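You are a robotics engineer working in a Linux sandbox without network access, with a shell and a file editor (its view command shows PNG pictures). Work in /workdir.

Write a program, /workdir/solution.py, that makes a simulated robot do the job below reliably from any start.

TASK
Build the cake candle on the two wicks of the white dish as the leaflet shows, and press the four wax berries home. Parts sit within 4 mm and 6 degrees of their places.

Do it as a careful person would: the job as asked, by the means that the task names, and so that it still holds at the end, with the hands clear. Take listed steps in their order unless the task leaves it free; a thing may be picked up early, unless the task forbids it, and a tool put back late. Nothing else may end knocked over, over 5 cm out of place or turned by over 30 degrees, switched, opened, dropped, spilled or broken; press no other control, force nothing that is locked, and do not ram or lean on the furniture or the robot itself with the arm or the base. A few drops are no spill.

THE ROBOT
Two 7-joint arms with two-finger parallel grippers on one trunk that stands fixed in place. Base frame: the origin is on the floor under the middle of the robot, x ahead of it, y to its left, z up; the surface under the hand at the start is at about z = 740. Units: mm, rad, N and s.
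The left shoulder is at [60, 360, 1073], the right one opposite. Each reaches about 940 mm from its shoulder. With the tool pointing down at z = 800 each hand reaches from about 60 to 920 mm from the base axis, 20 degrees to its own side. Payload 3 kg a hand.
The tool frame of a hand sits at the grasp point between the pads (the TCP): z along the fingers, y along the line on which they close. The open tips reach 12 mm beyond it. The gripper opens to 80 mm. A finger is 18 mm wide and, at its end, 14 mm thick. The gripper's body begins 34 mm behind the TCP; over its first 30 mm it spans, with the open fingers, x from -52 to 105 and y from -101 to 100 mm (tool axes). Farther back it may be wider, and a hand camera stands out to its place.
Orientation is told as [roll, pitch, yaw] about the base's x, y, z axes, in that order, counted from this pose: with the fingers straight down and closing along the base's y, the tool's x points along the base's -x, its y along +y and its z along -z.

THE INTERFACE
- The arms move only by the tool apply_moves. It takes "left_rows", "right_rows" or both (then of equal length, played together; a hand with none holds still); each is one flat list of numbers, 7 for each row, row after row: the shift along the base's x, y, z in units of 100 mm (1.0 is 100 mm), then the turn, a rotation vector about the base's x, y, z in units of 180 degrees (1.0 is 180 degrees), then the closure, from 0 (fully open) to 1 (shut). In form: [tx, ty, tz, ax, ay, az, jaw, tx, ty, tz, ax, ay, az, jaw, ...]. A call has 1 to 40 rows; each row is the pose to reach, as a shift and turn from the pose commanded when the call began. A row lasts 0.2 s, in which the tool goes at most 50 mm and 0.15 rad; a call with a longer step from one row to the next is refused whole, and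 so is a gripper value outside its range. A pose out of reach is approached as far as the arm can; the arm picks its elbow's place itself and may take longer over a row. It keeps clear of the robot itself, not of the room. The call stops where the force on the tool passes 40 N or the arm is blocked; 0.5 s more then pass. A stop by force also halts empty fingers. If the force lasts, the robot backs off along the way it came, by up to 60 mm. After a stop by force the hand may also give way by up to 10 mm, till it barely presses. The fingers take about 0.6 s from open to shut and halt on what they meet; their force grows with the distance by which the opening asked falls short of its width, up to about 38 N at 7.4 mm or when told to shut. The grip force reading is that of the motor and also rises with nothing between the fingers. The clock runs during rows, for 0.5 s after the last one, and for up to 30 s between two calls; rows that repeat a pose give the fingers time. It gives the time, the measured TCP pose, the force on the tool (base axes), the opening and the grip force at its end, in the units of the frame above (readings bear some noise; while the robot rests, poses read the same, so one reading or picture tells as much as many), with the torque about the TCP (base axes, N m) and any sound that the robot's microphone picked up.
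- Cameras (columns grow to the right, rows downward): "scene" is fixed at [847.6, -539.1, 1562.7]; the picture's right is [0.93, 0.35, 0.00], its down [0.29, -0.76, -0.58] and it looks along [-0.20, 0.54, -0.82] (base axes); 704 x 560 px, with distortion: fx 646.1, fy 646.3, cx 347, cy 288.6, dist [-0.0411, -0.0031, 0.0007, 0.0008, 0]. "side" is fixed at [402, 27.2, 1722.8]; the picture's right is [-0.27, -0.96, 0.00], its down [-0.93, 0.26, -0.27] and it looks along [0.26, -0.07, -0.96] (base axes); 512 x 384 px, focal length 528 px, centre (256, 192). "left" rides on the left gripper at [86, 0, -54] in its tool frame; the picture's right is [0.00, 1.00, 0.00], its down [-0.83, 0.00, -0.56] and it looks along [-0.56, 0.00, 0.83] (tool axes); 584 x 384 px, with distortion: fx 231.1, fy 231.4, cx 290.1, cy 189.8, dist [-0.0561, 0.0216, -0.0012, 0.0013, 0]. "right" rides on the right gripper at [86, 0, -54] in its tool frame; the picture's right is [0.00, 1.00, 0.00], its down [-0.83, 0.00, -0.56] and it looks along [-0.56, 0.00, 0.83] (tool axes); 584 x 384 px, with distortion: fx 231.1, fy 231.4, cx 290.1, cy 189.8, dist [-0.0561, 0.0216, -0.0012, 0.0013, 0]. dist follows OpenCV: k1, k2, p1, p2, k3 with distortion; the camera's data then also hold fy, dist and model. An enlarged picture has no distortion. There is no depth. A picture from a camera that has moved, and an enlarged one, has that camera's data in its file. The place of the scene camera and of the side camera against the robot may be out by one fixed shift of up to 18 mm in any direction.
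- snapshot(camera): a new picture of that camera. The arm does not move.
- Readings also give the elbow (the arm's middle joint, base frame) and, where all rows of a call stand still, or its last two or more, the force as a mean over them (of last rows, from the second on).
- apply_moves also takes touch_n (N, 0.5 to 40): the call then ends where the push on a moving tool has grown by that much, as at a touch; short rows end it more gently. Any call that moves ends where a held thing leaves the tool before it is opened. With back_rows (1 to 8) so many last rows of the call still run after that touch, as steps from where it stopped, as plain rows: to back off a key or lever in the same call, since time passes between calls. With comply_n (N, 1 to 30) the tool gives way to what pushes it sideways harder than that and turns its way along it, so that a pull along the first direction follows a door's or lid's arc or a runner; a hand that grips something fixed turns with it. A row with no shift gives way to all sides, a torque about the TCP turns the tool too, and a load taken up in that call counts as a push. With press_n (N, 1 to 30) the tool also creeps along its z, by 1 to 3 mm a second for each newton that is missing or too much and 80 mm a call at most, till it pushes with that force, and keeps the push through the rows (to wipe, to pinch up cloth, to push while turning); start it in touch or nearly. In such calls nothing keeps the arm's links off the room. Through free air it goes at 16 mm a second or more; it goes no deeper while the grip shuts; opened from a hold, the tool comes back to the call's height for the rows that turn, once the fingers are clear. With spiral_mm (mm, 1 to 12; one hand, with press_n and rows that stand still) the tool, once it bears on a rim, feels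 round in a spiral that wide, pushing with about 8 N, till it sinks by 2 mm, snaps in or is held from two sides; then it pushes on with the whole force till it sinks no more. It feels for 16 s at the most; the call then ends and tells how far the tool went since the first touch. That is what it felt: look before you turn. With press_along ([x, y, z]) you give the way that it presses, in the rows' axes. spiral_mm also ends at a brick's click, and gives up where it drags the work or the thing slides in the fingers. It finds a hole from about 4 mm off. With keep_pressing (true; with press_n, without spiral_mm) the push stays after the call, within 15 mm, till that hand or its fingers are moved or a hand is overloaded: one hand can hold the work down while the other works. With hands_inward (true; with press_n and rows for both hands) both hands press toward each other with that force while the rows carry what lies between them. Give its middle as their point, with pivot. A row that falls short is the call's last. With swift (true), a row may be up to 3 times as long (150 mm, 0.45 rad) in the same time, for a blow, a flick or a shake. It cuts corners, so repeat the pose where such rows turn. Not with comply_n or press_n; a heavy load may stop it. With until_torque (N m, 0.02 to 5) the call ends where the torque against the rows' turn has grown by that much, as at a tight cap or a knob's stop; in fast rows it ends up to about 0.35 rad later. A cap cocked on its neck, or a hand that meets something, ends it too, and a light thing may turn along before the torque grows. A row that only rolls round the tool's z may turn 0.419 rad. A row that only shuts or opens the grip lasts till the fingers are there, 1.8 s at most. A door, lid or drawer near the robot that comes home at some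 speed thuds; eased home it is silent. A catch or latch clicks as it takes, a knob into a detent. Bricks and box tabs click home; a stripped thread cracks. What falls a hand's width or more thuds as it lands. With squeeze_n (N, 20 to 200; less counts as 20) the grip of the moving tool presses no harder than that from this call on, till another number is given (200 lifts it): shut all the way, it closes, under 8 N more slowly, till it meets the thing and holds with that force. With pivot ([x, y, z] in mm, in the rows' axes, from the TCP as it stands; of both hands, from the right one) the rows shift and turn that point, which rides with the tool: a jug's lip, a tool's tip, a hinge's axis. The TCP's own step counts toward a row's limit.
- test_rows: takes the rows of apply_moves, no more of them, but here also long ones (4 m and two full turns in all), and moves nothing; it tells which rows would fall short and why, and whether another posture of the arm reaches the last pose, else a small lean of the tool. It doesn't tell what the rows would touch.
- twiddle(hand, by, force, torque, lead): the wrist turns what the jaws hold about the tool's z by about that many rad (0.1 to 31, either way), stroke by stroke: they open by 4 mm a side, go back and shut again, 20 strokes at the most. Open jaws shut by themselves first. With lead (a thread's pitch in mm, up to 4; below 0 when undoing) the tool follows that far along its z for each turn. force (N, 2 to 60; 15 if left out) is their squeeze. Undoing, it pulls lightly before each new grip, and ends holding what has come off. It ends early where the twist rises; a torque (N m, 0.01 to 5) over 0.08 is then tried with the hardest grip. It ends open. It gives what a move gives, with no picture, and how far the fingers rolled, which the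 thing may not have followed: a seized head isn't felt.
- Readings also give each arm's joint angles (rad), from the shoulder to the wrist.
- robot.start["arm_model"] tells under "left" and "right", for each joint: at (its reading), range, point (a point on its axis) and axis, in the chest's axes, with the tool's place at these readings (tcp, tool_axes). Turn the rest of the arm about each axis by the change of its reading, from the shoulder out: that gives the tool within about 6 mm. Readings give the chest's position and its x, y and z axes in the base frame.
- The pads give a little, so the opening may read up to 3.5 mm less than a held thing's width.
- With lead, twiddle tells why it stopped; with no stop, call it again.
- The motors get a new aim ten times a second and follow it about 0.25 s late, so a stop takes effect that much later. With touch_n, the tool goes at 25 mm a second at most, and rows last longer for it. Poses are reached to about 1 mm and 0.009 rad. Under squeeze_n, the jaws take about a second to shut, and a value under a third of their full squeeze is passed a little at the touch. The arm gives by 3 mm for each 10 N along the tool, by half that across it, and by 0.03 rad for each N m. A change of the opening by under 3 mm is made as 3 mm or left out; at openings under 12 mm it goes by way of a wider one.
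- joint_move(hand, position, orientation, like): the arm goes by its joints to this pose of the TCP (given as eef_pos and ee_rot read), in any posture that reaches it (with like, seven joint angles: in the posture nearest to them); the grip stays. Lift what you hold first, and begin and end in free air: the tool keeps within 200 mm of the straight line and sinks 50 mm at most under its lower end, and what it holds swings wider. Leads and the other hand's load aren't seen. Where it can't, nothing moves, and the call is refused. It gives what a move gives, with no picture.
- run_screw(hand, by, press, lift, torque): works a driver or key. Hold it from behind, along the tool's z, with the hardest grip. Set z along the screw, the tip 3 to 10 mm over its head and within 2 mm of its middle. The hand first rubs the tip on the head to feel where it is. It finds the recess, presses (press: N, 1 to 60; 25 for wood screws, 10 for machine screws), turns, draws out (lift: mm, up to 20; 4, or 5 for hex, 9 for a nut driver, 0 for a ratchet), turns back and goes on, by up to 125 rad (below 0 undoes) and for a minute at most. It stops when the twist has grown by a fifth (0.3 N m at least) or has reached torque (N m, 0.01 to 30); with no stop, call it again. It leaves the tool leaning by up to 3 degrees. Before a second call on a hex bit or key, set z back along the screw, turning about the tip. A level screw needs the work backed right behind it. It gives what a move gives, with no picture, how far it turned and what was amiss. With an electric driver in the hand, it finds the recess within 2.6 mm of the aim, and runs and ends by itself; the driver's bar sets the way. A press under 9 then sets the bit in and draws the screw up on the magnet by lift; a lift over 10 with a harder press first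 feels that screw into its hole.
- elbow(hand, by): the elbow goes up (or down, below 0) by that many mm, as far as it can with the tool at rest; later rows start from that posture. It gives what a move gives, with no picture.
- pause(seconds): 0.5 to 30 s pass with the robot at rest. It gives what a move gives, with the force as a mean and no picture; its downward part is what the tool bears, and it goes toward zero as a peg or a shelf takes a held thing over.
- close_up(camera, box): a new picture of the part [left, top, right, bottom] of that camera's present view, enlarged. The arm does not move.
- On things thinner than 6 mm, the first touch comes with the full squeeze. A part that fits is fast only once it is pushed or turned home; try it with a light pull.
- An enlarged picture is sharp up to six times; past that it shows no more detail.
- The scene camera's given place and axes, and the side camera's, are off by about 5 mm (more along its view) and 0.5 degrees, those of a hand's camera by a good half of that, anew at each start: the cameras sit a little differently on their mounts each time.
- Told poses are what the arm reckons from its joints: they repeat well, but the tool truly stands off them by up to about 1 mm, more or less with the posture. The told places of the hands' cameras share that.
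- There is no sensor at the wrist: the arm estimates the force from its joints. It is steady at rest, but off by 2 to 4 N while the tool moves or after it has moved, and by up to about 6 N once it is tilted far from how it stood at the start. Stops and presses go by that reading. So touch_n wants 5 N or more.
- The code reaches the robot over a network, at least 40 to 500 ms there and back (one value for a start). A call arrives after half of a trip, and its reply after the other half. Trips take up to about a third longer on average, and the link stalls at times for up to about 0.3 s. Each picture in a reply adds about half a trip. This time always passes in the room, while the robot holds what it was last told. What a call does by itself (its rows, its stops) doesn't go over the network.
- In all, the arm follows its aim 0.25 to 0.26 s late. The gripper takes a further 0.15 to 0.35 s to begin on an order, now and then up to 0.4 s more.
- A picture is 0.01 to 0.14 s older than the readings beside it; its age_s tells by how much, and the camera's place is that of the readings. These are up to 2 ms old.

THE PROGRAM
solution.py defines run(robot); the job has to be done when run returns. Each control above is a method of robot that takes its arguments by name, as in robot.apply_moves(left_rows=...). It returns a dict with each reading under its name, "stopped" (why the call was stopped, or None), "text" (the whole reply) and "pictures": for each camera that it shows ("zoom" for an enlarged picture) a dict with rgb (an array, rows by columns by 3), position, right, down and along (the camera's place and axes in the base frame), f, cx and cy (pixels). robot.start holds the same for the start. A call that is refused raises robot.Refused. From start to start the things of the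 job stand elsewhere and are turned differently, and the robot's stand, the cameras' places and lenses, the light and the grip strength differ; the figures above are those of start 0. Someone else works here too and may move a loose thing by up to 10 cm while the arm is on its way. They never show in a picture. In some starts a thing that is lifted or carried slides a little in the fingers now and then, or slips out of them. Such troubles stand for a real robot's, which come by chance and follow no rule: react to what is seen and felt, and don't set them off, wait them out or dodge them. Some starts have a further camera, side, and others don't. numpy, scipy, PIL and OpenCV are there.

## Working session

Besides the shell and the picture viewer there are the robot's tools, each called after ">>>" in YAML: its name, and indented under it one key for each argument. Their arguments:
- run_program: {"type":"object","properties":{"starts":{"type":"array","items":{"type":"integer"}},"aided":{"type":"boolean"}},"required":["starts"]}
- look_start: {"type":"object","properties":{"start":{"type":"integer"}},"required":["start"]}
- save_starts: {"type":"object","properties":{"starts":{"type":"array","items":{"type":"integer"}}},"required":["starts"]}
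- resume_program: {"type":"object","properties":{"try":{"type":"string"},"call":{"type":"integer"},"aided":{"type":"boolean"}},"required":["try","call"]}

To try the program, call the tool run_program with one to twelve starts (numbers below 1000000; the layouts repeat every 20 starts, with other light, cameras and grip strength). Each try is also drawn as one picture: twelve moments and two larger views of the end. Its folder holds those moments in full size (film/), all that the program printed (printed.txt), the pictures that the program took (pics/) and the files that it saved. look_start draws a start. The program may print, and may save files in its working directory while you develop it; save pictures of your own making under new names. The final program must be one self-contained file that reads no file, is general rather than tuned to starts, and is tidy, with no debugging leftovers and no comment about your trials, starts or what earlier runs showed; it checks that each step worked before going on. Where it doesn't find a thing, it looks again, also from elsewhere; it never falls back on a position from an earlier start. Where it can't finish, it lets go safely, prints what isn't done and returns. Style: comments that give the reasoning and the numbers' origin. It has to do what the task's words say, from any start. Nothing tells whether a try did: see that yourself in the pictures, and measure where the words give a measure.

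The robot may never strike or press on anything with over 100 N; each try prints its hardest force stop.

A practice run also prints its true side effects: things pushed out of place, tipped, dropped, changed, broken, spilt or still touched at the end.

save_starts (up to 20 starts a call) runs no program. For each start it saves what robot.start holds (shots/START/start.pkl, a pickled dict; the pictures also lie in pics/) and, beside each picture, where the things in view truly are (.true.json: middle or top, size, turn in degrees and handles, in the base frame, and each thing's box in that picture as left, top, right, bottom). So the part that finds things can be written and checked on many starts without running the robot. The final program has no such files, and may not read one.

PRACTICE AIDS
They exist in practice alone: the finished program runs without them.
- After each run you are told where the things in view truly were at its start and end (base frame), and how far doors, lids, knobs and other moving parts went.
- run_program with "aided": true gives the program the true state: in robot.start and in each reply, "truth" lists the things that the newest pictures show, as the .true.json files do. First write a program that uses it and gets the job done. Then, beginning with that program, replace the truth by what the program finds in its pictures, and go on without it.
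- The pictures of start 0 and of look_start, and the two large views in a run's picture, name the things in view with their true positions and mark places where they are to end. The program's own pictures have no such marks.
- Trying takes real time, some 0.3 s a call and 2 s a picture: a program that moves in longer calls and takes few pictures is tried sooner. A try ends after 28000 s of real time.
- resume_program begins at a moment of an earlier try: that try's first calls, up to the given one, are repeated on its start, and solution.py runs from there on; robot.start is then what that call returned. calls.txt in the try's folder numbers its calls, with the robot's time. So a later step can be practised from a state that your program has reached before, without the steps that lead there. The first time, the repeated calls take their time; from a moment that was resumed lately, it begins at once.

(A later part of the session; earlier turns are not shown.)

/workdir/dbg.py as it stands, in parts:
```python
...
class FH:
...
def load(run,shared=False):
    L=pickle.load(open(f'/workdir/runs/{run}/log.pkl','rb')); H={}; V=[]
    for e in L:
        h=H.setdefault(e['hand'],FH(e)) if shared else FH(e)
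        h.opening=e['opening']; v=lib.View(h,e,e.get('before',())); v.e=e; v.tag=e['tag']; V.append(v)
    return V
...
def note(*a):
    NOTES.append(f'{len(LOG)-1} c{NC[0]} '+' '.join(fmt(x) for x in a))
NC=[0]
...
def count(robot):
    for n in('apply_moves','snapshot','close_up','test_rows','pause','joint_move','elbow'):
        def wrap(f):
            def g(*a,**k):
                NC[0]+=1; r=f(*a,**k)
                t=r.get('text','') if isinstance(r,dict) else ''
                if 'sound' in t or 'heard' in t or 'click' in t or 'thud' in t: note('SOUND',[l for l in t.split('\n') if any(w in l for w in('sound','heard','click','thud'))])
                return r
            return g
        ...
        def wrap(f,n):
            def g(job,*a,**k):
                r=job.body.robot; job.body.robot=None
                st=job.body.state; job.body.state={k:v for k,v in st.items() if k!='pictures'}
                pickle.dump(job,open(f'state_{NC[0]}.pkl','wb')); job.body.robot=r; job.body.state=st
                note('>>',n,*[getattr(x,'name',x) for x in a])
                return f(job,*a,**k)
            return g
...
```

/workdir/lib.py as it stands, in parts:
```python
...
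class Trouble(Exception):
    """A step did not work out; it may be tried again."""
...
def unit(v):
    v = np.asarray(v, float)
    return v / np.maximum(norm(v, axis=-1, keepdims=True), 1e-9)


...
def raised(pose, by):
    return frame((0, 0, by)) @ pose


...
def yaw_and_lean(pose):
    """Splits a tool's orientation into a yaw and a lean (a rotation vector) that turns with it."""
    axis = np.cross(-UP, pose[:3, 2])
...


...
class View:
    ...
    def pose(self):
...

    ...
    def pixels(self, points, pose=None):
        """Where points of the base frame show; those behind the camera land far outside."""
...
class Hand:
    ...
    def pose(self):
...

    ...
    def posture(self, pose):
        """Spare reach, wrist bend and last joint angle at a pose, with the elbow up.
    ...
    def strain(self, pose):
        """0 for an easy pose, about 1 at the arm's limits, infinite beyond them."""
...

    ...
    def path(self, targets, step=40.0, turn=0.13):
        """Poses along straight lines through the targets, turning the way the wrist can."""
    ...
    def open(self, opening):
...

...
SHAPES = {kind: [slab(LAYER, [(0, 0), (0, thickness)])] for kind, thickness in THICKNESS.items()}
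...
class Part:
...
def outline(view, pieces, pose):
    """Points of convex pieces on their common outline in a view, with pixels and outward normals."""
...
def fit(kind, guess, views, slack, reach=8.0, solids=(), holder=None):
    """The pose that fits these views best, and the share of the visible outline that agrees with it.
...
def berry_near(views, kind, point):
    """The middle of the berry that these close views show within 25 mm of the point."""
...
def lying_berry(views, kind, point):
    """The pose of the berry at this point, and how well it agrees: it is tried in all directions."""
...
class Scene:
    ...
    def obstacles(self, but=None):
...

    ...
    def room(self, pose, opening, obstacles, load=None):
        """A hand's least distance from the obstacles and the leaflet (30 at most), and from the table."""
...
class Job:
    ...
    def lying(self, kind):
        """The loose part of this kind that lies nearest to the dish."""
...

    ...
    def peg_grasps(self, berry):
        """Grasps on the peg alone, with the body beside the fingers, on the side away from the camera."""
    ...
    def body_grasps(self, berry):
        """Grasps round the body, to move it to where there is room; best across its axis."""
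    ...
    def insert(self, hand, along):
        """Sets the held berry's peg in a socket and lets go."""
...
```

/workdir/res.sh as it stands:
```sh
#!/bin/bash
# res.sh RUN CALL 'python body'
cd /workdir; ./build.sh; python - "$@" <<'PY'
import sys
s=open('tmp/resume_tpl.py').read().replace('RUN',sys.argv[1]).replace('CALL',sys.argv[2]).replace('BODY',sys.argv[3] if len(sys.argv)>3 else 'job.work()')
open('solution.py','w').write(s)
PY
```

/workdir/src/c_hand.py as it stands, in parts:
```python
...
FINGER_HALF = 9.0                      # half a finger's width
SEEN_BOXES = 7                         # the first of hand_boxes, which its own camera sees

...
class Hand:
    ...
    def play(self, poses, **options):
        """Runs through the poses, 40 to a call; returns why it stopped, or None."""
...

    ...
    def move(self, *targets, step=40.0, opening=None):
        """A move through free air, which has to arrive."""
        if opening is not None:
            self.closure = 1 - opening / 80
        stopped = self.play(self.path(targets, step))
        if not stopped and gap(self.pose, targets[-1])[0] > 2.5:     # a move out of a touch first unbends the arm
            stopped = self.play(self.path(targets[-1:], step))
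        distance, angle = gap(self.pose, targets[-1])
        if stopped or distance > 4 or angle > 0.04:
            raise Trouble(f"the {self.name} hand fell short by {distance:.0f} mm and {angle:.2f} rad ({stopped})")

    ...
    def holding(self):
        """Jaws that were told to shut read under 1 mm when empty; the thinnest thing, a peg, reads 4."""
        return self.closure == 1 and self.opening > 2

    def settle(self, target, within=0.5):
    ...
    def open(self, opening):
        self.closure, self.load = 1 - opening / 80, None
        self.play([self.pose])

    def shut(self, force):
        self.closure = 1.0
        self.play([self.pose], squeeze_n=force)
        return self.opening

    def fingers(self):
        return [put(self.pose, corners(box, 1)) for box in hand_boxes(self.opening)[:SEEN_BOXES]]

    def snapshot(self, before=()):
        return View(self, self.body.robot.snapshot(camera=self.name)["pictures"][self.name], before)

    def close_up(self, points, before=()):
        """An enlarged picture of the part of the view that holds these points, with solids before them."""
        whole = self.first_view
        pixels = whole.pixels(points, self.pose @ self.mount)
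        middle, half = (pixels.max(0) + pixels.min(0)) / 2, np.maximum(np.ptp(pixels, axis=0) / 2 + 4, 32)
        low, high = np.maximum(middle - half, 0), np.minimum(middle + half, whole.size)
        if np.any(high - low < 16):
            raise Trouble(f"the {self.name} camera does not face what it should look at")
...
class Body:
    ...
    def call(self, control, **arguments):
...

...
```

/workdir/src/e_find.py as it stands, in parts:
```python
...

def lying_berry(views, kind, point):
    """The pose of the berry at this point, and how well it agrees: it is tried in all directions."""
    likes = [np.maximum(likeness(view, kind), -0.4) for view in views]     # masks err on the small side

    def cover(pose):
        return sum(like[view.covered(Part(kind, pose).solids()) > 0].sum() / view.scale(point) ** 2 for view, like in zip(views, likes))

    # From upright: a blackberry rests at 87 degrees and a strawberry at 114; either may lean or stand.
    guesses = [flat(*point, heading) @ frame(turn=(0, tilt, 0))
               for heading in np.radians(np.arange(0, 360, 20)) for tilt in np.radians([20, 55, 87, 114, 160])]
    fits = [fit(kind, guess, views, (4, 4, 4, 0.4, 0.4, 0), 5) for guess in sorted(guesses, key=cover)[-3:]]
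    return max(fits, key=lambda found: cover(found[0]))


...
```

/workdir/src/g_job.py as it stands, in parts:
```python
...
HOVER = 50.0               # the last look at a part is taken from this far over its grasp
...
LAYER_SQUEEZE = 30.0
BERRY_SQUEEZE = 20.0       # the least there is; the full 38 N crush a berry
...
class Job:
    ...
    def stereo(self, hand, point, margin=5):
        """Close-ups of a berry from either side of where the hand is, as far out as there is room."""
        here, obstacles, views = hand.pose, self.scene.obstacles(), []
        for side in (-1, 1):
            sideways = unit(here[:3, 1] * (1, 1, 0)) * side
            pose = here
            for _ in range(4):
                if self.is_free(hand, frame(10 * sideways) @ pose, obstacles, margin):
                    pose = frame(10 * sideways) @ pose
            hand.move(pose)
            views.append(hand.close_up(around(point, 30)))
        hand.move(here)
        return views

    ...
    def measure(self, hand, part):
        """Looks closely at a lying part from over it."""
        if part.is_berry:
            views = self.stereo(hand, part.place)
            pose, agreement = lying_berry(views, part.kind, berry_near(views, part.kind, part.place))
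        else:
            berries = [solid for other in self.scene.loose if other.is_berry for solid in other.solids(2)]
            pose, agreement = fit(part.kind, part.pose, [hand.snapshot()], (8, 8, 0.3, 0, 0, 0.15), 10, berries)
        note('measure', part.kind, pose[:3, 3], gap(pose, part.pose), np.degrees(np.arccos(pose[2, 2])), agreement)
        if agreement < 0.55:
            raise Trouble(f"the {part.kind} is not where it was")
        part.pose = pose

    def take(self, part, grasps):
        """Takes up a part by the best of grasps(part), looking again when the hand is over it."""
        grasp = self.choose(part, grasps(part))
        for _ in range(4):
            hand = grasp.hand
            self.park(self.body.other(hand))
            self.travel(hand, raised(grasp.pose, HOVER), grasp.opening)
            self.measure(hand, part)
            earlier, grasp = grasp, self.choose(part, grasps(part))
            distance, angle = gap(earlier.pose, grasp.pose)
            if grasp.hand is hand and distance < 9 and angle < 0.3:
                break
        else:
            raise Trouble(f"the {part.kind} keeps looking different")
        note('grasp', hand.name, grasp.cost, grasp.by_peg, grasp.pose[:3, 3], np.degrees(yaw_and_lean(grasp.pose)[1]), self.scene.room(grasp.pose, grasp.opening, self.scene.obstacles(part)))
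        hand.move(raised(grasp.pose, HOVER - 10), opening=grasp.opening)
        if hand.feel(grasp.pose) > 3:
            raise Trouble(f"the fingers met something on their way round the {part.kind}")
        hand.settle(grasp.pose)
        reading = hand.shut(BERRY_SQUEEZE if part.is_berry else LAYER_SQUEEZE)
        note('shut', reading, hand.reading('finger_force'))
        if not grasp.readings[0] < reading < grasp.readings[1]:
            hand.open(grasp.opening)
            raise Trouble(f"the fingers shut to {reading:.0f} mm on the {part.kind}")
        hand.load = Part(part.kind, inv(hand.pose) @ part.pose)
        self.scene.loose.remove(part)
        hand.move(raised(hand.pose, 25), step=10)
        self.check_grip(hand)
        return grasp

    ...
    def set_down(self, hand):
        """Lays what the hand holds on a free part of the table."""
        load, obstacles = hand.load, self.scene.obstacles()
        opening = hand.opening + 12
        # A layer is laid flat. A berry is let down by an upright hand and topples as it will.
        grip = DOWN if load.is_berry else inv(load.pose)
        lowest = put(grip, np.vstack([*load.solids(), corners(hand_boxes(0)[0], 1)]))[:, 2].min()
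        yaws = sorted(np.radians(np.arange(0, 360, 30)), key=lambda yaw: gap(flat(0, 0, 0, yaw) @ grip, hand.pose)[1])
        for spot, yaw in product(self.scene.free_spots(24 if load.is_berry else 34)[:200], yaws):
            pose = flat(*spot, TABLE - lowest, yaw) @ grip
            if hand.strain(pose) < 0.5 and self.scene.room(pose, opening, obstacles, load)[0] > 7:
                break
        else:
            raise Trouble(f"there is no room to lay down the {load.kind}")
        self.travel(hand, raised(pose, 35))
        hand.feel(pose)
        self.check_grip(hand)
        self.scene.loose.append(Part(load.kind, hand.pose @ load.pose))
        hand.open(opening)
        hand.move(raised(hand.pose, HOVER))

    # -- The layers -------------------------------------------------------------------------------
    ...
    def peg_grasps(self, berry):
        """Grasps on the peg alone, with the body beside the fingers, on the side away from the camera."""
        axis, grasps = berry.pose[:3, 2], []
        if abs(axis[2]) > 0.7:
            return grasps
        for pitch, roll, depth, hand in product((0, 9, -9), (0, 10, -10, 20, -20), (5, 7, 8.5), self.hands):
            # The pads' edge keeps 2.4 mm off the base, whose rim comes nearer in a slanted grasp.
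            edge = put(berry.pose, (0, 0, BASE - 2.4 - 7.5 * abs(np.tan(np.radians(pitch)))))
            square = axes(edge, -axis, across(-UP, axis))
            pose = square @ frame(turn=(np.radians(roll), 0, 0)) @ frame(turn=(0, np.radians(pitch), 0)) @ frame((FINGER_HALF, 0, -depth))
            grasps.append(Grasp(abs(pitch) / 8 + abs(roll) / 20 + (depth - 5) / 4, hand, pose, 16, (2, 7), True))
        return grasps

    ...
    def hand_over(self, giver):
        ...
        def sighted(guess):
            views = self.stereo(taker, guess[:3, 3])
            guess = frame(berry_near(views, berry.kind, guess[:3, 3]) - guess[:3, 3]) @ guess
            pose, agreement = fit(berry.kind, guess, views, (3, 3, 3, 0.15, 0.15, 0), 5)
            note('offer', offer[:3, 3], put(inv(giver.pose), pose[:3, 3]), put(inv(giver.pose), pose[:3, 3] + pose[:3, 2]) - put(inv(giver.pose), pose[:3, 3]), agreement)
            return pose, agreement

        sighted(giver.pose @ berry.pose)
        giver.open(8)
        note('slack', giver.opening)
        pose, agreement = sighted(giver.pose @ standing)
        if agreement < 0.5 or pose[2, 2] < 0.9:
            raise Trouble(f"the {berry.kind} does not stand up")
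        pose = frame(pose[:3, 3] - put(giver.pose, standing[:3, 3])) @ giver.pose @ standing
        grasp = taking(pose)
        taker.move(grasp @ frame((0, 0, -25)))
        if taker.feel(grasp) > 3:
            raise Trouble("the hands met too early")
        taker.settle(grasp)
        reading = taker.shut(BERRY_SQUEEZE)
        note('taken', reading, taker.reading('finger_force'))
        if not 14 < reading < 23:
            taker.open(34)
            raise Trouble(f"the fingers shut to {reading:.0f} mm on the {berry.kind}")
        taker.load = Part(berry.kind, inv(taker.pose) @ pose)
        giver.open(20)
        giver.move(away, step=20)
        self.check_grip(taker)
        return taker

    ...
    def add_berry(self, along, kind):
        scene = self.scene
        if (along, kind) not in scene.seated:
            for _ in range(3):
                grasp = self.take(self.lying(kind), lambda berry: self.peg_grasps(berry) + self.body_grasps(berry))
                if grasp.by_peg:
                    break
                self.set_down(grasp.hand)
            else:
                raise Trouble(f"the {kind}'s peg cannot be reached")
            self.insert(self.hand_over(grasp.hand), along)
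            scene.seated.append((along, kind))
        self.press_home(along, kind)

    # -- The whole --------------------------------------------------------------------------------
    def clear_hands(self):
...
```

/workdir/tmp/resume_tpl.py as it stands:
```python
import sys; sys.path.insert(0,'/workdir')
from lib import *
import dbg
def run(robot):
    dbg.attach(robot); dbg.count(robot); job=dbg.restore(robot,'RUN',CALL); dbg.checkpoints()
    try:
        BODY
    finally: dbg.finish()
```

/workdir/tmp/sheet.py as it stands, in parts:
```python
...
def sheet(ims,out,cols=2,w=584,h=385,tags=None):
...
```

```bash
cd /workdir; cat > solution.py <<'EOF'
def run(robot):
    def go(w,n=0,**k):
        r=robot.apply_moves(right_rows=[0,0,0,0,0,0,1-w/80],**k); t=[r]
        for _ in range(n): t.append(robot.pause(seconds=0.5))
        return ' '.join(f"{q['t']-go.t:.1f}:{q['right_gripper_width']}/{q['right_finger_force']}" for q in t),t[-1]['t']
    go.t=robot.start['t']
    for sq,start,w in [(200,16,3.5),(200,16,3.5),(200,16,3),(200,16,2.5),(200,16,2),(200,16,1),(20,16,3.5),(20,16,3.5),(20,16,3),(20,16,2),(20,16,0),(20,16,0),(20,16,0),(20,14,0),(20,15,0),(20,17,0),(20,18,0),(20,24,0),(20,24,0)]:
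        s0,go.t=go(start,1,squeeze_n=sq); s,_=go(w,2,squeeze_n=sq); print(sq,start,w,'|',s0.split(':')[-1],'|',s)
EOF
```

```text
(no output)
```

>>> resume_program:
  try: "021_start4"
  call: 276

```text
start 4: the program ran to its end; ended at 436 s after 95 calls; force stops 0; side effects: cc berry2 broken; cc berry2 is still touched; picture: runs/023_start4/film.png
truly, at the start (base frame, mm): wicked cake dish middle [647.0, -22.0, 787.0], turned -91.0 degrees; brown wax sponge middle [771.0, 161.0, 747.0], turned -90.0 degrees; wax cream layer middle [521.0, -148.0, 745.0], turned -8.0 degrees; pink wax sponge middle [544.0, -253.0, 747.0], turned -27.0 degrees; wax cream layer middle [547.0, 174.0, 745.0], turned -85.0 degrees; yellow wax sponge middle [465.0, -7.0, 747.0], turned -63.0 degrees; green wax icing middle [708.0, -201.0, 746.0], turned -177.0 degrees; wax strawberry middle [561.0, 60.0, 750.0], turned 103.0 degrees; wax blackberry middle [634.0, 103.0, 749.0], turned 118.0 degrees; wax blackberry middle [432.0, -126.0, 749.0], turned -75.0 degrees; wax strawberry middle [684.0, -139.0, 750.0], turned 4.0 degrees; red tape gun middle [603.0, 326.0, 769.0], turned 0.0 degrees; brown carton right wall middle [570.0, 505.0, 744.0], turned to 2.0 degrees (shut 90.0, open 0.0); brown carton right bottom flap middle [490.0, 505.0, 744.0], turned to -0.0 degrees (shut 90.0, open 0.0); brown carton right top flap middle [650.0, 505.0, 744.0], turned to -0.0 degrees (shut 90.0, open 0.0); brown carton back wall middle [570.0, 535.0, 750.0], turned to 178.0 degrees (shut 90.0, open 0.0)
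truly, at the end (base frame, mm): wicked cake dish middle [647.0, -22.0, 787.0], turned -91.0 degrees; brown wax sponge middle [647.0, -21.0, 756.0], turned -90.0 degrees; wax cream layer middle [647.0, -22.0, 768.0], turned 90.0 degrees; pink wax sponge middle [647.0, -21.0, 780.0], turned -91.0 degrees; wax cream layer middle [647.0, -20.0, 792.0], turned -91.0 degrees; yellow wax sponge middle [646.0, -21.0, 804.0], turned -91.0 degrees; green wax icing middle [646.0, -22.0, 816.0], turned 89.0 degrees; wax strawberry middle [561.0, 60.0, 750.0], turned 103.0 degrees; wax blackberry middle [646.0, -35.0, 827.0], turned 85.0 degrees; wax blackberry middle [427.0, -124.0, 748.0], turned -144.0 degrees; wax strawberry middle [684.0, -139.0, 750.0], turned 4.0 degrees; brown carton right bottom flap middle [490.0, 505.0, 744.0], turned to -0.0 degrees (shut 90.0, open 0.0); brown carton back bottom flap middle [486.0, 535.0, 750.0], turned to 0.0 degrees (shut 90.0, open 0.0); unwicked tin middle [620.0, -408.0, 753.0], turned -90.0 degrees; berry block middle [740.0, -15.0, 748.0], turned -90.0 degrees; brown carton right wall middle [570.0, 505.0, 744.0], turned to 2.0 degrees (shut 90.0, open 0.0)
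truly, parts that move: brown carton right wall turns from 90 (shut) to 0 (open) degrees: 2 at the start, 2 to 2 on the way, 2 at the end; brown carton right bottom flap turns from 90 (shut) to 0 (open) degrees: -0 at the start, -0 to -0 on the way, -0 at the end; brown carton right top flap turns from 90 (shut) to 0 (open) degrees: -0 at the start, -0 to -0 on the way, -0 at the end; brown carton back wall turns from 90 (shut) to 0 (open) degrees: 178 at the start, 178 to 178 on the way, 178 at the end; brown carton back bottom flap turns from 90 (shut) to 0 (open) degrees: 0 at the start, 0 to 0 on the way, 0 at the end
200 16 3.5 | 16.9/0.1 | 1.6:3.6/36.9 2.6:3.2/35.8 3.7:3.2/36.3
200 16 3.5 | 16.6/0.1 | 0.9:4.3/6.5 2.0:4.3/5.9 3.0:4.3/6.1
200 16 3 | 16.6/0.0 | 1.8:4.3/9.6 2.9:4.3/9.1 3.9:4.3/8.8
200 16 2.5 | 15.5/0.0 | 1.7:4.3/9.9 2.8:4.3/10.3 3.8:4.3/9.9
200 16 2 | 16.2/0.0 | 1.6:4.3/10.7 2.6:4.3/10.7 3.7:4.3/11.0
200 16 1 | 16.2/0.0 | 1.1:3.6/38.3 2.1:3.6/39.1 3.2:3.6/38.9
20 16 3.5 | 15.5/0.0 | 1.1:5.0/0.0 2.2:5.0/0.1 3.2:5.0/0.1
20 16 3.5 | 16.2/0.0 | 1.1:6.8/0.2 2.2:3.6/38.8 3.2:3.6/39.3
20 16 3 | 15.5/0.1 | 1.2:5.0/0.1 2.2:9.7/1.5 3.3:6.8/0.1
20 16 2 | 15.8/0.1 | 2.4:4.0/14.6 3.5:4.0/14.4 4.5:4.0/14.6
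20 16 0 | 16.2/0.0 | 2.2:4.0/20.3 3.2:4.0/20.3 4.3:4.0/19.6
20 16 0 | 15.8/0.0 | 1.9:4.0/20.7 3.0:4.0/20.6 4.0:4.0/19.9
20 16 0 | 15.8/0.0 | 2.2:4.0/20.3 3.3:4.0/20.4 4.3:4.0/20.1
20 14 0 | 14.0/0.1 | 2.0:4.0/20.0 3.1:4.0/20.2 4.1:4.0/20.6
20 15 0 | 14.8/0.2 | 1.9:4.0/20.4 3.0:4.0/20.9 4.0:4.0/19.8
20 17 0 | 16.9/0.1 | 1.4:3.6/38.6 2.4:4.0/20.7 3.4:4.0/20.6
20 18 0 | 18.0/0.1 | 1.6:3.6/38.6 2.6:4.0/20.5 3.7:4.0/21.0
20 24 0 | 23.8/0.1 | 2.2:4.0/20.2 3.3:4.0/20.4 4.3:4.0/20.9
20 24 0 | 23.8/0.0 | 2.5:4.0/20.8 3.5:4.0/20.7 4.6:4.0/20.4
```

```bash
cd /workdir; cat > solution.py <<'EOF'
def run(robot):
    def go(w,**k):
        return robot.apply_moves(right_rows=[0,0,0,0,0,0,1-w/80],**k)
    go(16,squeeze_n=200)
    for w in (5.6,5.4,5.2,5.0,4.9,4.8,4.7,4.6,4.5,4.4,4.3,4.2):
        out=[]
        for i in range(5):
            r=go(w); q=robot.pause(seconds=0.5); go(16)
            out.append(f"{r['right_finger_force']}>{q['right_gripper_width']}/{q['right_finger_force']}")
        print(w,*out)
EOF
```

```text
(no output)
```

>>> resume_program:
  try: "021_start4"
  call: 276

```text
start 4: the program ran to its end; ended at 522 s after 181 calls; force stops 0; side effects: none; picture: runs/024_start4/film.png
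truly, at the start (base frame, mm): wicked cake dish middle [647.0, -22.0, 787.0], turned -91.0 degrees; brown wax sponge middle [771.0, 161.0, 747.0], turned -90.0 degrees; wax cream layer middle [521.0, -148.0, 745.0], turned -8.0 degrees; pink wax sponge middle [544.0, -253.0, 747.0], turned -27.0 degrees; wax cream layer middle [547.0, 174.0, 745.0], turned -85.0 degrees; yellow wax sponge middle [465.0, -7.0, 747.0], turned -63.0 degrees; green wax icing middle [708.0, -201.0, 746.0], turned -177.0 degrees; wax strawberry middle [561.0, 60.0, 750.0], turned 103.0 degrees; wax blackberry middle [634.0, 103.0, 749.0], turned 118.0 degrees; wax blackberry middle [432.0, -126.0, 749.0], turned -75.0 degrees; wax strawberry middle [684.0, -139.0, 750.0], turned 4.0 degrees; red tape gun middle [603.0, 326.0, 769.0], turned 0.0 degrees; brown carton right wall middle [570.0, 505.0, 744.0], turned to 2.0 degrees (shut 90.0, open 0.0); brown carton right bottom flap middle [490.0, 505.0, 744.0], turned to -0.0 degrees (shut 90.0, open 0.0); brown carton right top flap middle [650.0, 505.0, 744.0], turned to -0.0 degrees (shut 90.0, open 0.0); brown carton back wall middle [570.0, 535.0, 750.0], turned to 178.0 degrees (shut 90.0, open 0.0)
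truly, at the end (base frame, mm): wicked cake dish middle [647.0, -22.0, 787.0], turned -91.0 degrees; brown wax sponge middle [647.0, -21.0, 756.0], turned -90.0 degrees; wax cream layer middle [647.0, -22.0, 768.0], turned 90.0 degrees; pink wax sponge middle [647.0, -21.0, 780.0], turned -91.0 degrees; wax cream layer middle [647.0, -20.0, 792.0], turned -91.0 degrees; yellow wax sponge middle [646.0, -21.0, 804.0], turned -91.0 degrees; green wax icing middle [646.0, -22.0, 816.0], turned 89.0 degrees; wax strawberry middle [561.0, 60.0, 750.0], turned 103.0 degrees; wax blackberry middle [646.0, -35.0, 827.0], turned 85.0 degrees; wax blackberry middle [431.0, -123.0, 749.0], turned -164.0 degrees; wax strawberry middle [684.0, -139.0, 750.0], turned 4.0 degrees; brown carton right bottom flap middle [490.0, 505.0, 744.0], turned to -0.0 degrees (shut 90.0, open 0.0); brown carton back bottom flap middle [486.0, 535.0, 750.0], turned to 0.0 degrees (shut 90.0, open 0.0); unwicked tin middle [620.0, -408.0, 753.0], turned -90.0 degrees; berry block middle [740.0, -15.0, 748.0], turned -90.0 degrees; brown carton right wall middle [570.0, 505.0, 744.0], turned to 2.0 degrees (shut 90.0, open 0.0)
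truly, parts that move: brown carton right wall turns from 90 (shut) to 0 (open) degrees: 2 at the start, 2 to 2 on the way, 2 at the end; brown carton right bottom flap turns from 90 (shut) to 0 (open) degrees: -0 at the start, -0 to -0 on the way, -0 at the end; brown carton right top flap turns from 90 (shut) to 0 (open) degrees: -0 at the start, -0 to -0 on the way, -0 at the end; brown carton back wall turns from 90 (shut) to 0 (open) degrees: 178 at the start, 178 to 178 on the way, 178 at the end; brown carton back bottom flap turns from 90 (shut) to 0 (open) degrees: 0 at the start, 0 to 0 on the way, 0 at the end
5.6 0.0>6.1/0.0 0.1>6.1/0.0 0.7>5.4/0.1 0.1>6.5/0.0 0.4>5.0/0.1
5.4 2.3>5.0/2.3 0.0>6.1/0.1 0.1>6.5/0.1 2.4>5.0/2.1 0.0>6.1/0.0
5.2 3.0>5.0/2.9 0.1>6.1/0.1 0.2>6.1/0.1 2.7>5.0/2.8 0.1>6.1/0.1
5.0 3.9>5.0/4.0 0.1>5.8/0.1 0.0>5.8/0.0 0.1>5.8/0.0 0.1>5.4/0.1
4.9 0.6>5.0/0.6 2.2>5.0/2.5 3.1>5.0/3.4 4.0>5.0/4.5 4.4>5.0/3.3
4.8 4.4>5.0/3.7 4.2>5.0/4.2 3.8>5.0/4.1 4.3>5.0/3.7 4.1>5.0/4.6
4.7 4.1>5.0/4.4 4.0>5.0/4.5 4.0>5.0/4.1 3.9>5.0/4.2 3.9>5.0/4.5
4.6 4.6>5.0/3.9 4.3>5.0/4.4 4.0>5.0/4.1 3.7>5.0/3.7 4.3>5.0/4.4
4.5 4.7>5.0/3.9 4.2>5.0/4.6 3.4>5.0/4.2 4.6>5.0/4.7 4.2>5.0/4.5
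4.4 4.5>5.0/4.3 4.5>5.0/4.1 4.0>5.0/4.0 4.8>5.0/4.1 4.3>5.0/3.7
4.3 4.3>5.0/4.1 4.3>5.0/4.5 4.2>5.0/4.3 4.1>5.0/3.7 3.9>5.0/3.9
4.2 4.7>5.0/4.0 4.1>5.0/4.2 3.9>5.0/4.1 3.8>5.0/4.4 4.1>5.0/3.7
```

```bash
cd /workdir; sed -i 's/for w in (5.6.*/for w in (4.5,4.1,4.0,3.9,3.8,3.7,3.6):/; s/range(5)/range(6)/' solution.py
```

```text
(no output)
```

>>> resume_program:
  try: "021_start4"
  call: 276

```text
start 4: the program ran to its end; ended at 462 s after 127 calls; force stops 0; side effects: cc berry2 broken; picture: runs/025_start4/film.png
truly, at the start (base frame, mm): wicked cake dish middle [647.0, -22.0, 787.0], turned -91.0 degrees; brown wax sponge middle [771.0, 161.0, 747.0], turned -90.0 degrees; wax cream layer middle [521.0, -148.0, 745.0], turned -8.0 degrees; pink wax sponge middle [544.0, -253.0, 747.0], turned -27.0 degrees; wax cream layer middle [547.0, 174.0, 745.0], turned -85.0 degrees; yellow wax sponge middle [465.0, -7.0, 747.0], turned -63.0 degrees; green wax icing middle [708.0, -201.0, 746.0], turned -177.0 degrees; wax strawberry middle [561.0, 60.0, 750.0], turned 103.0 degrees; wax blackberry middle [634.0, 103.0, 749.0], turned 118.0 degrees; wax blackberry middle [432.0, -126.0, 749.0], turned -75.0 degrees; wax strawberry middle [684.0, -139.0, 750.0], turned 4.0 degrees; red tape gun middle [603.0, 326.0, 769.0], turned 0.0 degrees; brown carton right wall middle [570.0, 505.0, 744.0], turned to 2.0 degrees (shut 90.0, open 0.0); brown carton right bottom flap middle [490.0, 505.0, 744.0], turned to -0.0 degrees (shut 90.0, open 0.0); brown carton right top flap middle [650.0, 505.0, 744.0], turned to -0.0 degrees (shut 90.0, open 0.0); brown carton back wall middle [570.0, 535.0, 750.0], turned to 178.0 degrees (shut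 90.0, open 0.0)
truly, at the end (base frame, mm): wicked cake dish middle [647.0, -22.0, 787.0], turned -91.0 degrees; brown wax sponge middle [647.0, -21.0, 756.0], turned -90.0 degrees; wax cream layer middle [647.0, -22.0, 768.0], turned 90.0 degrees; pink wax sponge middle [647.0, -21.0, 780.0], turned -91.0 degrees; wax cream layer middle [647.0, -20.0, 792.0], turned -91.0 degrees; yellow wax sponge middle [646.0, -21.0, 804.0], turned -91.0 degrees; green wax icing middle [646.0, -22.0, 816.0], turned 89.0 degrees; wax strawberry middle [561.0, 60.0, 750.0], turned 103.0 degrees; wax blackberry middle [646.0, -35.0, 827.0], turned 85.0 degrees; wax blackberry middle [431.0, -126.0, 749.0], turned -155.0 degrees; wax strawberry middle [684.0, -139.0, 750.0], turned 4.0 degrees; brown carton right bottom flap middle [490.0, 505.0, 744.0], turned to -0.0 degrees (shut 90.0, open 0.0); brown carton back bottom flap middle [486.0, 535.0, 750.0], turned to 0.0 degrees (shut 90.0, open 0.0); unwicked tin middle [620.0, -408.0, 753.0], turned -90.0 degrees; berry block middle [740.0, -15.0, 748.0], turned -90.0 degrees; brown carton right wall middle [570.0, 505.0, 744.0], turned to 2.0 degrees (shut 90.0, open 0.0)
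truly, parts that move: brown carton right wall turns from 90 (shut) to 0 (open) degrees: 2 at the start, 2 to 2 on the way, 2 at the end; brown carton right bottom flap turns from 90 (shut) to 0 (open) degrees: -0 at the start, -0 to -0 on the way, -0 at the end; brown carton right top flap turns from 90 (shut) to 0 (open) degrees: -0 at the start, -0 to -0 on the way, -0 at the end; brown carton back wall turns from 90 (shut) to 0 (open) degrees: 178 at the start, 178 to 178 on the way, 178 at the end; brown carton back bottom flap turns from 90 (shut) to 0 (open) degrees: 0 at the start, 0 to 0 on the way, 0 at the end
4.5 4.0>5.0/4.0 3.8>5.0/4.0 4.0>5.0/3.4 3.9>5.0/3.6 3.1>5.0/2.8 3.3>5.0/3.3
4.1 36.9>3.6/35.9 5.2>4.3/5.2 0.1>5.0/0.0 3.3>4.3/3.1 0.0>5.0/0.0 2.4>4.7/2.3
4.0 5.6>4.3/4.5 0.1>5.0/0.1 3.5>4.3/2.8 5.5>4.3/5.6 38.9>4.3/3.5 0.0>5.0/0.0
3.9 2.2>4.3/2.6 5.6>4.3/5.0 4.8>4.3/4.9 2.9>4.3/3.2 0.1>4.7/0.0 3.5>4.3/4.0
3.8 0.1>4.7/0.2 3.7>4.3/3.0 0.0>4.7/0.0 3.1>4.3/3.4 0.0>4.7/0.1 3.5>4.3/4.0
3.7 5.8>4.3/6.1 3.1>4.3/3.6 5.6>4.3/5.8 38.7>3.2/39.0 5.4>4.3/6.0 3.8>4.3/3.2
3.6 6.1>4.3/6.2 38.8>3.2/38.9 5.3>4.3/5.3 39.1>3.2/39.2 6.3>4.3/5.5 3.5>4.3/4.0
```

```bash
cd /workdir; ls runs/021_start4/; sed -n '525,535p' runs/021_start4/calls.txt; tail -8 runs/021_start4/calls.txt; cat > tmp/d3.py <<'EOF'
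import sys; sys.path.insert(0,'/workdir'); sys.path.insert(0,'/workdir/tmp')
from lib import *
import dbg,pickle
job=pickle.load(open('runs/021_start4/state_498.pkl','rb'))
V=dbg.load('021_start4')
for v in V[66:72:2]: print(v.hand.name,v.e['state'][v.hand.name+'_joint angles'],np.round(v.tool[:3,3]),np.round(np.degrees(yaw_and_lean(v.tool)[0])),np.round(np.degrees(yaw_and_lean(v.tool)[1])))
b=job.lying('strawberry'); print(b.place)
b.pose=lying_berry(V[70:72],'strawberry',np.array([683.5,-139,750.6]))[0]; print(b.pose[:3,2])
ob=job.scene.obstacles(b)
G=job.body_grasps(b)+job.peg_grasps(b); out=[]
for g in G:
    r,h=job.scene.room(g.pose,g.opening,ob); s=g.hand.strain(g.pose)
    if r>1.2 and h>1.2 and np.isfinite(s): out.append((round(g.cost+s+max(0,8-r)**2/16,2),g.hand.name,round(r,1),round(np.degrees(yaw_and_lean(g.pose)[0])),np.round(np.degrees(yaw_and_lean(g.pose)[1])).tolist(),np.round(g.hand.posture(g.pose),2).tolist()))
print(len(out)); [print(o) for o in sorted(out)[:14]]
EOF
python tmp/d3.py
```

```text
calls.txt
film
film.png
log.pkl
notes.txt
pics
printed.txt
solution.py
state_165.pkl
state_183.pkl
state_205.pkl
state_232.pkl
state_247.pkl
state_278.pkl
state_300.pkl
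state_324.pkl
state_339.pkl
state_432.pkl
state_498.pkl
525 643.7 s apply_moves
526 643.8 s close_up
527 644.6 s apply_moves
528 645.6 s test_rows
529 645.7 s test_rows
530 645.7 s test_rows
531 645.8 s test_rows
532 645.8 s test_rows
533 645.9 s test_rows
534 646.6 s apply_moves
535 648.2 s apply_moves
531 645.8 s test_rows
532 645.8 s test_rows
533 645.9 s test_rows
534 646.6 s apply_moves
535 648.2 s apply_moves
536 648.2 s test_rows
537 649.0 s apply_moves
538 653.8 s apply_moves
right [0.082, 0.716, 0.169, 1.71, 0.367, 1.021, 0.796] [ 644. -158.  814.] -46.0 [-0. 28.  0.]
right [0.216, 0.648, 0.077, 1.859, -0.065, 0.637, 0.59] [ 672. -176.  809.] -15.0 [0. 0. 0.]
right [-0.037, 0.869, 0.492, 1.574, -0.51, 0.831, -1.859] [ 704. -105.  807.] 144.0 [ 0. -0.  0.]
[ 683.91523616 -139.63750603  749.76703066]
[ 0.61672824 -0.66067759 -0.42796191]
144
(np.float64(0.31), 'right', np.float64(5.8), -47, [0.0, 25.0, 0.0], [98.97, 0.99, 0.78])
(0.5, 'right', np.float64(9.2), -49, [9.0, 25.0, 0.0], [126.02, 0.81, 0.62])
(np.float64(0.51), 'right', np.float64(7.7), -47, [0.0, 25.0, 0.0], [98.87, 1.0, 0.78])
(0.88, 'right', np.float64(9.2), -47, [0.0, 25.0, 0.0], [98.8, 1.0, 0.78])
(1.0, 'right', np.float64(11.1), -49, [9.0, 25.0, 0.0], [126.29, 0.81, 0.62])
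(1.0, 'right', np.float64(12.9), -52, [19.0, 26.0, 0.0], [145.96, 0.68, 0.39])
(np.float64(1.16), 'right', np.float64(7.3), -47, [-0.0, 34.0, 0.0], [80.69, 1.16, 0.72])
(1.38, 'right', np.float64(12.6), -49, [9.0, 25.0, 0.0], [126.48, 0.82, 0.62])
(1.5, 'right', np.float64(14.9), -52, [19.0, 26.0, 0.0], [146.57, 0.68, 0.4])
(1.62, 'right', np.float64(9.0), -47, [-0.0, 34.0, 0.0], [80.42, 1.16, 0.72])
(1.62, 'right', np.float64(10.2), -48, [10.0, 34.0, 0.0], [108.28, 0.99, 0.56])
(np.float64(1.64), 'right', np.float64(7.5), -50, [9.0, 17.0, 0.0], [143.28, 0.64, 0.72])
(np.float64(1.67), 'right', np.float64(4.7), -45, [-9.0, 25.0, 0.0], [66.94, 1.21, 0.89])
(np.float64(1.68), 'right', np.float64(5.8), -45, [-9.0, 25.0, 0.0], [66.62, 1.22, 0.89])
```

```bash
cd /workdir; cat > tmp/d4.py <<'EOF'
import sys; sys.path.insert(0,'/workdir'); sys.path.insert(0,'/workdir/tmp')
from lib import *
import dbg,pickle
from sheet import sheet
V=dbg.load('021_start4')
good=lying_berry(V[70:72],'strawberry',np.array([683.5,-139,750.6]))[0]
ims=[]
for i in (66,32):
    W=V[i:i+2]; pt=berry_near(W,'strawberry',good[:3,3]); bad,a=lying_berry(W,'strawberry',pt); print(pt,bad[:3,2],a)
    g2,a2=fit('strawberry',good,W,(4,4,4,.4,.4,0),5); print(g2[:3,3],g2[:3,2],a2)
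    for v in W:
        im=v.rgb.copy()
        for P,c in((good,(0,255,0)),(bad,(0,0,255)),(g2,(255,255,0))):
            for q in outline(v,SHAPES['strawberry'],P)[1]: cv2.circle(im,tuple(np.round(q).astype(int)),1,c,-1)
        c=np.round(v.pixels(good[:3,3])).astype(int); ims.append(im[max(c[1]-130,0):c[1]+130,max(c[0]-130,0):c[0]+130])
sheet(ims,'tmp/s.png',4,390,390)
EOF
python tmp/d4.py
```

```text
[ 678.08858081 -134.88780851  762.16449445] [-0.18607292  0.06724235  0.98023228] 0.75
[ 683.83757401 -139.7950277   750.61047127] [ 0.61521192 -0.64744455 -0.44981089] 0.9655172413793104
[ 680.40155603 -136.24852978  758.05268908] [-0.11803589  0.32302596  0.9390004 ] 0.8673469387755102
[ 683.92418819 -139.76586158  750.87532413] [ 0.62060284 -0.64258308 -0.44937634] 0.9509803921568627
```

View /workdir/tmp/s.png

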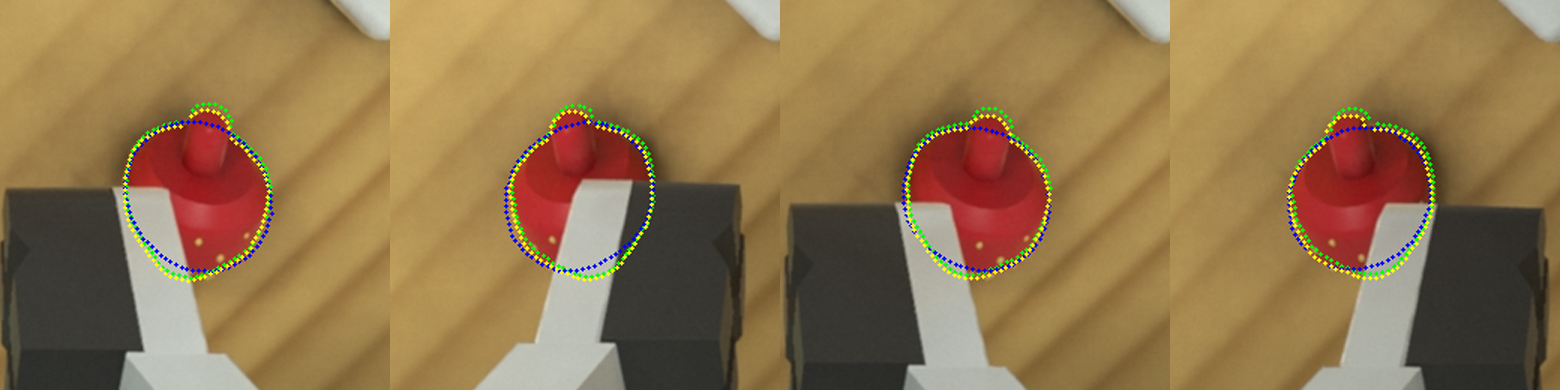

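```bash
cd /workdir; python - <<'EOF'
p='src/e_find.py'; s=open(p).read()
s=s.replace('def lying_berry(views, kind, point):','def lying_berry(views, kind, point, *known):')
s=s.replace('for guess in sorted(guesses, key=cover)[-3:]]','for guess in (*sorted(guesses, key=cover)[-3:], *known)]')
open(p,'w').write(s)

p='src/c_hand.py'; s=open(p).read()
s=s.replace('''        if opening is not None:
            self.closure = 1 - opening / 80
        stopped = self.play(self.path(targets, step))
''','''        if opening is not None:
            self.closure = 1 - opening / 80
        stopped = self.play(self.path(targets, step), **({} if opening is None else NO_LIMIT))
''')
s=s.replace('''        """Jaws that were told to shut read under 1 mm when empty; the thinnest thing, a peg, reads 4."""
        return self.closure == 1 and self.opening > 2
''','''        """Empty jaws at rest read under 1 N, or else under 1 mm; a pinched peg reads 4 N and 5 mm."""
        return self.load is not None and self.reading("finger_force") > 1.6 and self.opening > 2
''')
s=s.replace('''        self.closure, self.load = 1 - opening / 80, None
        self.play([self.pose])
''','''        self.closure, self.load = 1 - opening / 80, None
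        self.play([self.pose], **NO_LIMIT)
        self.body.call("pause", seconds=0.5)       # the fingers may begin that late
''')
s=s.replace('''        self.play([self.pose], squeeze_n=force)
        return self.opening
''','''        self.play([self.pose], squeeze_n=force)
        self.body.call("pause", seconds=0.5)

    def pinch(self):
        """Takes a peg with the lightest grip that holds.

        Told to shut, the jaws would meet so thin a thing with their full squeeze, which breaks it.
        Told an opening less than 1 mm under its width, they halt on it with about 4 N.
        """
        for opening in (5.0, 4.75, 4.5):
            self.open(opening)
            note('pinch', opening, self.opening, self.reading('finger_force'))
            if self.reading("finger_force") > 2.8:
                return
            self.open(PEG_OPENING)
''')
s=s.replace('''SEEN_BOXES = 7 ''','''PEG_OPENING = 12.5                     # too narrow to let a berry's base in
NO_LIMIT = {"squeeze_n": 200}          # under a limit the jaws creep and may end 3 mm off the opening asked
SEEN_BOXES = 7 ''')
open(p,'w').write(s)

p='src/g_job.py'; s=open(p).read()
s=s.replace('''            sideways = unit(here[:3, 1] * (1, 1, 0)) * side
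''','''            # Going back as well brings the berry out from behind the fingers.
            sideways = unit(here[:3, 1] * (1, 1, 0)) * side - 0.7 * unit(here[:3, 0] * (1, 1, 0))
''')
s=s.replace('''berry_near(views, part.kind, part.place))''','''berry_near(views, part.kind, part.place), part.pose)''')
s=s.replace('''        reading = hand.shut(BERRY_SQUEEZE if part.is_berry else LAYER_SQUEEZE)
        note('shut', reading, hand.reading('finger_force'))
        if not grasp.readings[0] < reading < grasp.readings[1]:
            hand.open(grasp.opening)
            raise Trouble(f"the fingers shut to {reading:.0f} mm on the {part.kind}")
''','''        if grasp.by_peg:
            hand.pinch()
        else:
            hand.shut(BERRY_SQUEEZE if part.is_berry else LAYER_SQUEEZE)
        reading = hand.opening
        note('shut', reading, hand.reading('finger_force'))
        if not grasp.readings[0] < reading < grasp.readings[1]:
            hand.open(grasp.opening)
            raise Trouble(f"the fingers shut to {reading:.0f} mm on the {part.kind}")
''')
s=s.replace("hand, pose, 16, (2, 7), True))","hand, pose, PEG_OPENING, (3, 7), True))")
s=s.replace('''        reading = taker.shut(BERRY_SQUEEZE)
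''','''        taker.shut(BERRY_SQUEEZE)
        reading = taker.opening
''')
s=s.replace("giver.open(8)","giver.open(8.5)")
s=s.replace('''        self.scene.loose.append(Part(load.kind, hand.pose @ load.pose))
        hand.open(opening)
        hand.move(raised(hand.pose, HOVER))
''','''        part = Part(load.kind, hand.pose @ load.pose)
        self.scene.loose.append(part)
        hand.open(opening)
        hand.move(raised(hand.pose, HOVER))
        return part
''')
s=s.replace('''            for _ in range(3):
                grasp = self.take(self.lying(kind), lambda berry: self.peg_grasps(berry) + self.body_grasps(berry))
                if grasp.by_peg:
                    break
                self.set_down(grasp.hand)
''','''            berry = self.lying(kind)
            for _ in range(3):
                grasp = self.take(berry, lambda part: self.peg_grasps(part) + self.body_grasps(part))
                if grasp.by_peg:
                    break
                berry = self.set_down(grasp.hand)
''')
open(p,'w').write(s)
p='dbg.py'; s=open(p).read()
s=s.replace('''                return r
            return g
        setattr(robot,n,''','''                if f.__name__=='test_rows' and 'in reach' not in t or 'fall short' in t and 'eef' not in t: note('CANNOT',t[:300].replace('\\n',' | '))
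                return r
            return g
        setattr(robot,n,''').replace("def wrap(f):\n            def g(*a,**k):\n                NC","def wrap(f,n=n):\n            def g(*a,**k):\n                NC").replace("f.__name__=='test_rows'","n=='test_rows'")
open(p,'w').write(s)
EOF
./res.sh 021_start4 247
```

```text
(no output)
```

>>> resume_program:
  try: "021_start4"
  call: 247

```text
start 4: the program ran to its end; ended at 585 s after 242 calls; force stops 0; side effects: cc berry3 is still touched; picture: runs/026_start4/film.png
truly, at the start (base frame, mm): wicked cake dish middle [647.0, -22.0, 787.0], turned -91.0 degrees; brown wax sponge middle [771.0, 161.0, 747.0], turned -90.0 degrees; wax cream layer middle [521.0, -148.0, 745.0], turned -8.0 degrees; pink wax sponge middle [544.0, -253.0, 747.0], turned -27.0 degrees; wax cream layer middle [547.0, 174.0, 745.0], turned -85.0 degrees; yellow wax sponge middle [465.0, -7.0, 747.0], turned -63.0 degrees; green wax icing middle [708.0, -201.0, 746.0], turned -177.0 degrees; wax strawberry middle [561.0, 60.0, 750.0], turned 103.0 degrees; wax blackberry middle [634.0, 103.0, 749.0], turned 118.0 degrees; wax blackberry middle [432.0, -126.0, 749.0], turned -75.0 degrees; wax strawberry middle [684.0, -139.0, 750.0], turned 4.0 degrees; red tape gun middle [603.0, 326.0, 769.0], turned 0.0 degrees; brown carton right wall middle [570.0, 505.0, 744.0], turned to 2.0 degrees (shut 90.0, open 0.0); brown carton right bottom flap middle [490.0, 505.0, 744.0], turned to -0.0 degrees (shut 90.0, open 0.0); brown carton right top flap middle [650.0, 505.0, 744.0], turned to -0.0 degrees (shut 90.0, open 0.0); brown carton back wall middle [570.0, 535.0, 750.0], turned to 178.0 degrees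 (shut 90.0, open 0.0)
truly, at the end (base frame, mm): wicked cake dish middle [647.0, -22.0, 787.0], turned -91.0 degrees; brown wax sponge middle [647.0, -21.0, 756.0], turned -90.0 degrees; wax cream layer middle [647.0, -23.0, 768.0], turned 90.0 degrees; pink wax sponge middle [647.0, -21.0, 780.0], turned -91.0 degrees; wax cream layer middle [647.0, -21.0, 792.0], turned -91.0 degrees; yellow wax sponge middle [647.0, -21.0, 804.0], turned -91.0 degrees; green wax icing middle [647.0, -22.0, 816.0], turned 89.0 degrees; wax strawberry middle [480.0, 0.0, 750.0], turned 116.0 degrees; wax blackberry middle [647.0, -35.0, 827.0], turned 85.0 degrees; wax blackberry middle [647.0, -9.0, 827.0], turned -89.0 degrees; wax strawberry middle [499.0, -419.0, 1045.0], turned 91.0 degrees; brown carton right bottom flap middle [490.0, 505.0, 744.0], turned to -0.0 degrees (shut 90.0, open 0.0); brown carton back bottom flap middle [486.0, 535.0, 750.0], turned to 0.0 degrees (shut 90.0, open 0.0); brown carton right wall middle [570.0, 505.0, 744.0], turned to 2.0 degrees (shut 90.0, open 0.0); red tape gun middle [603.0, 326.0, 769.0], turned 0.0 degrees; unwicked tin middle [620.0, -408.0, 753.0], turned -90.0 degrees
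truly, parts that move: brown carton right wall turns from 90 (shut) to 0 (open) degrees: 2 at the start, 2 to 2 on the way, 2 at the end; brown carton right bottom flap turns from 90 (shut) to 0 (open) degrees: -0 at the start, -0 to -0 on the way, -0 at the end; brown carton right top flap turns from 90 (shut) to 0 (open) degrees: -0 at the start, -0 to -0 on the way, -0 at the end; brown carton back wall turns from 90 (shut) to 0 (open) degrees: 178 at the start, 178 to 178 on the way, 178 at the end; brown carton back bottom flap turns from 90 (shut) to 0 (open) degrees: 0 at the start, 0 to 0 on the way, 0 at the end
Starting afresh: there is no room to take the strawberry.
Starting afresh: there is no room to take the strawberry.
Starting afresh: the right hand has no free way.
6 [(-13.0, 'blackberry'), (13.0, 'blackberry')]
```

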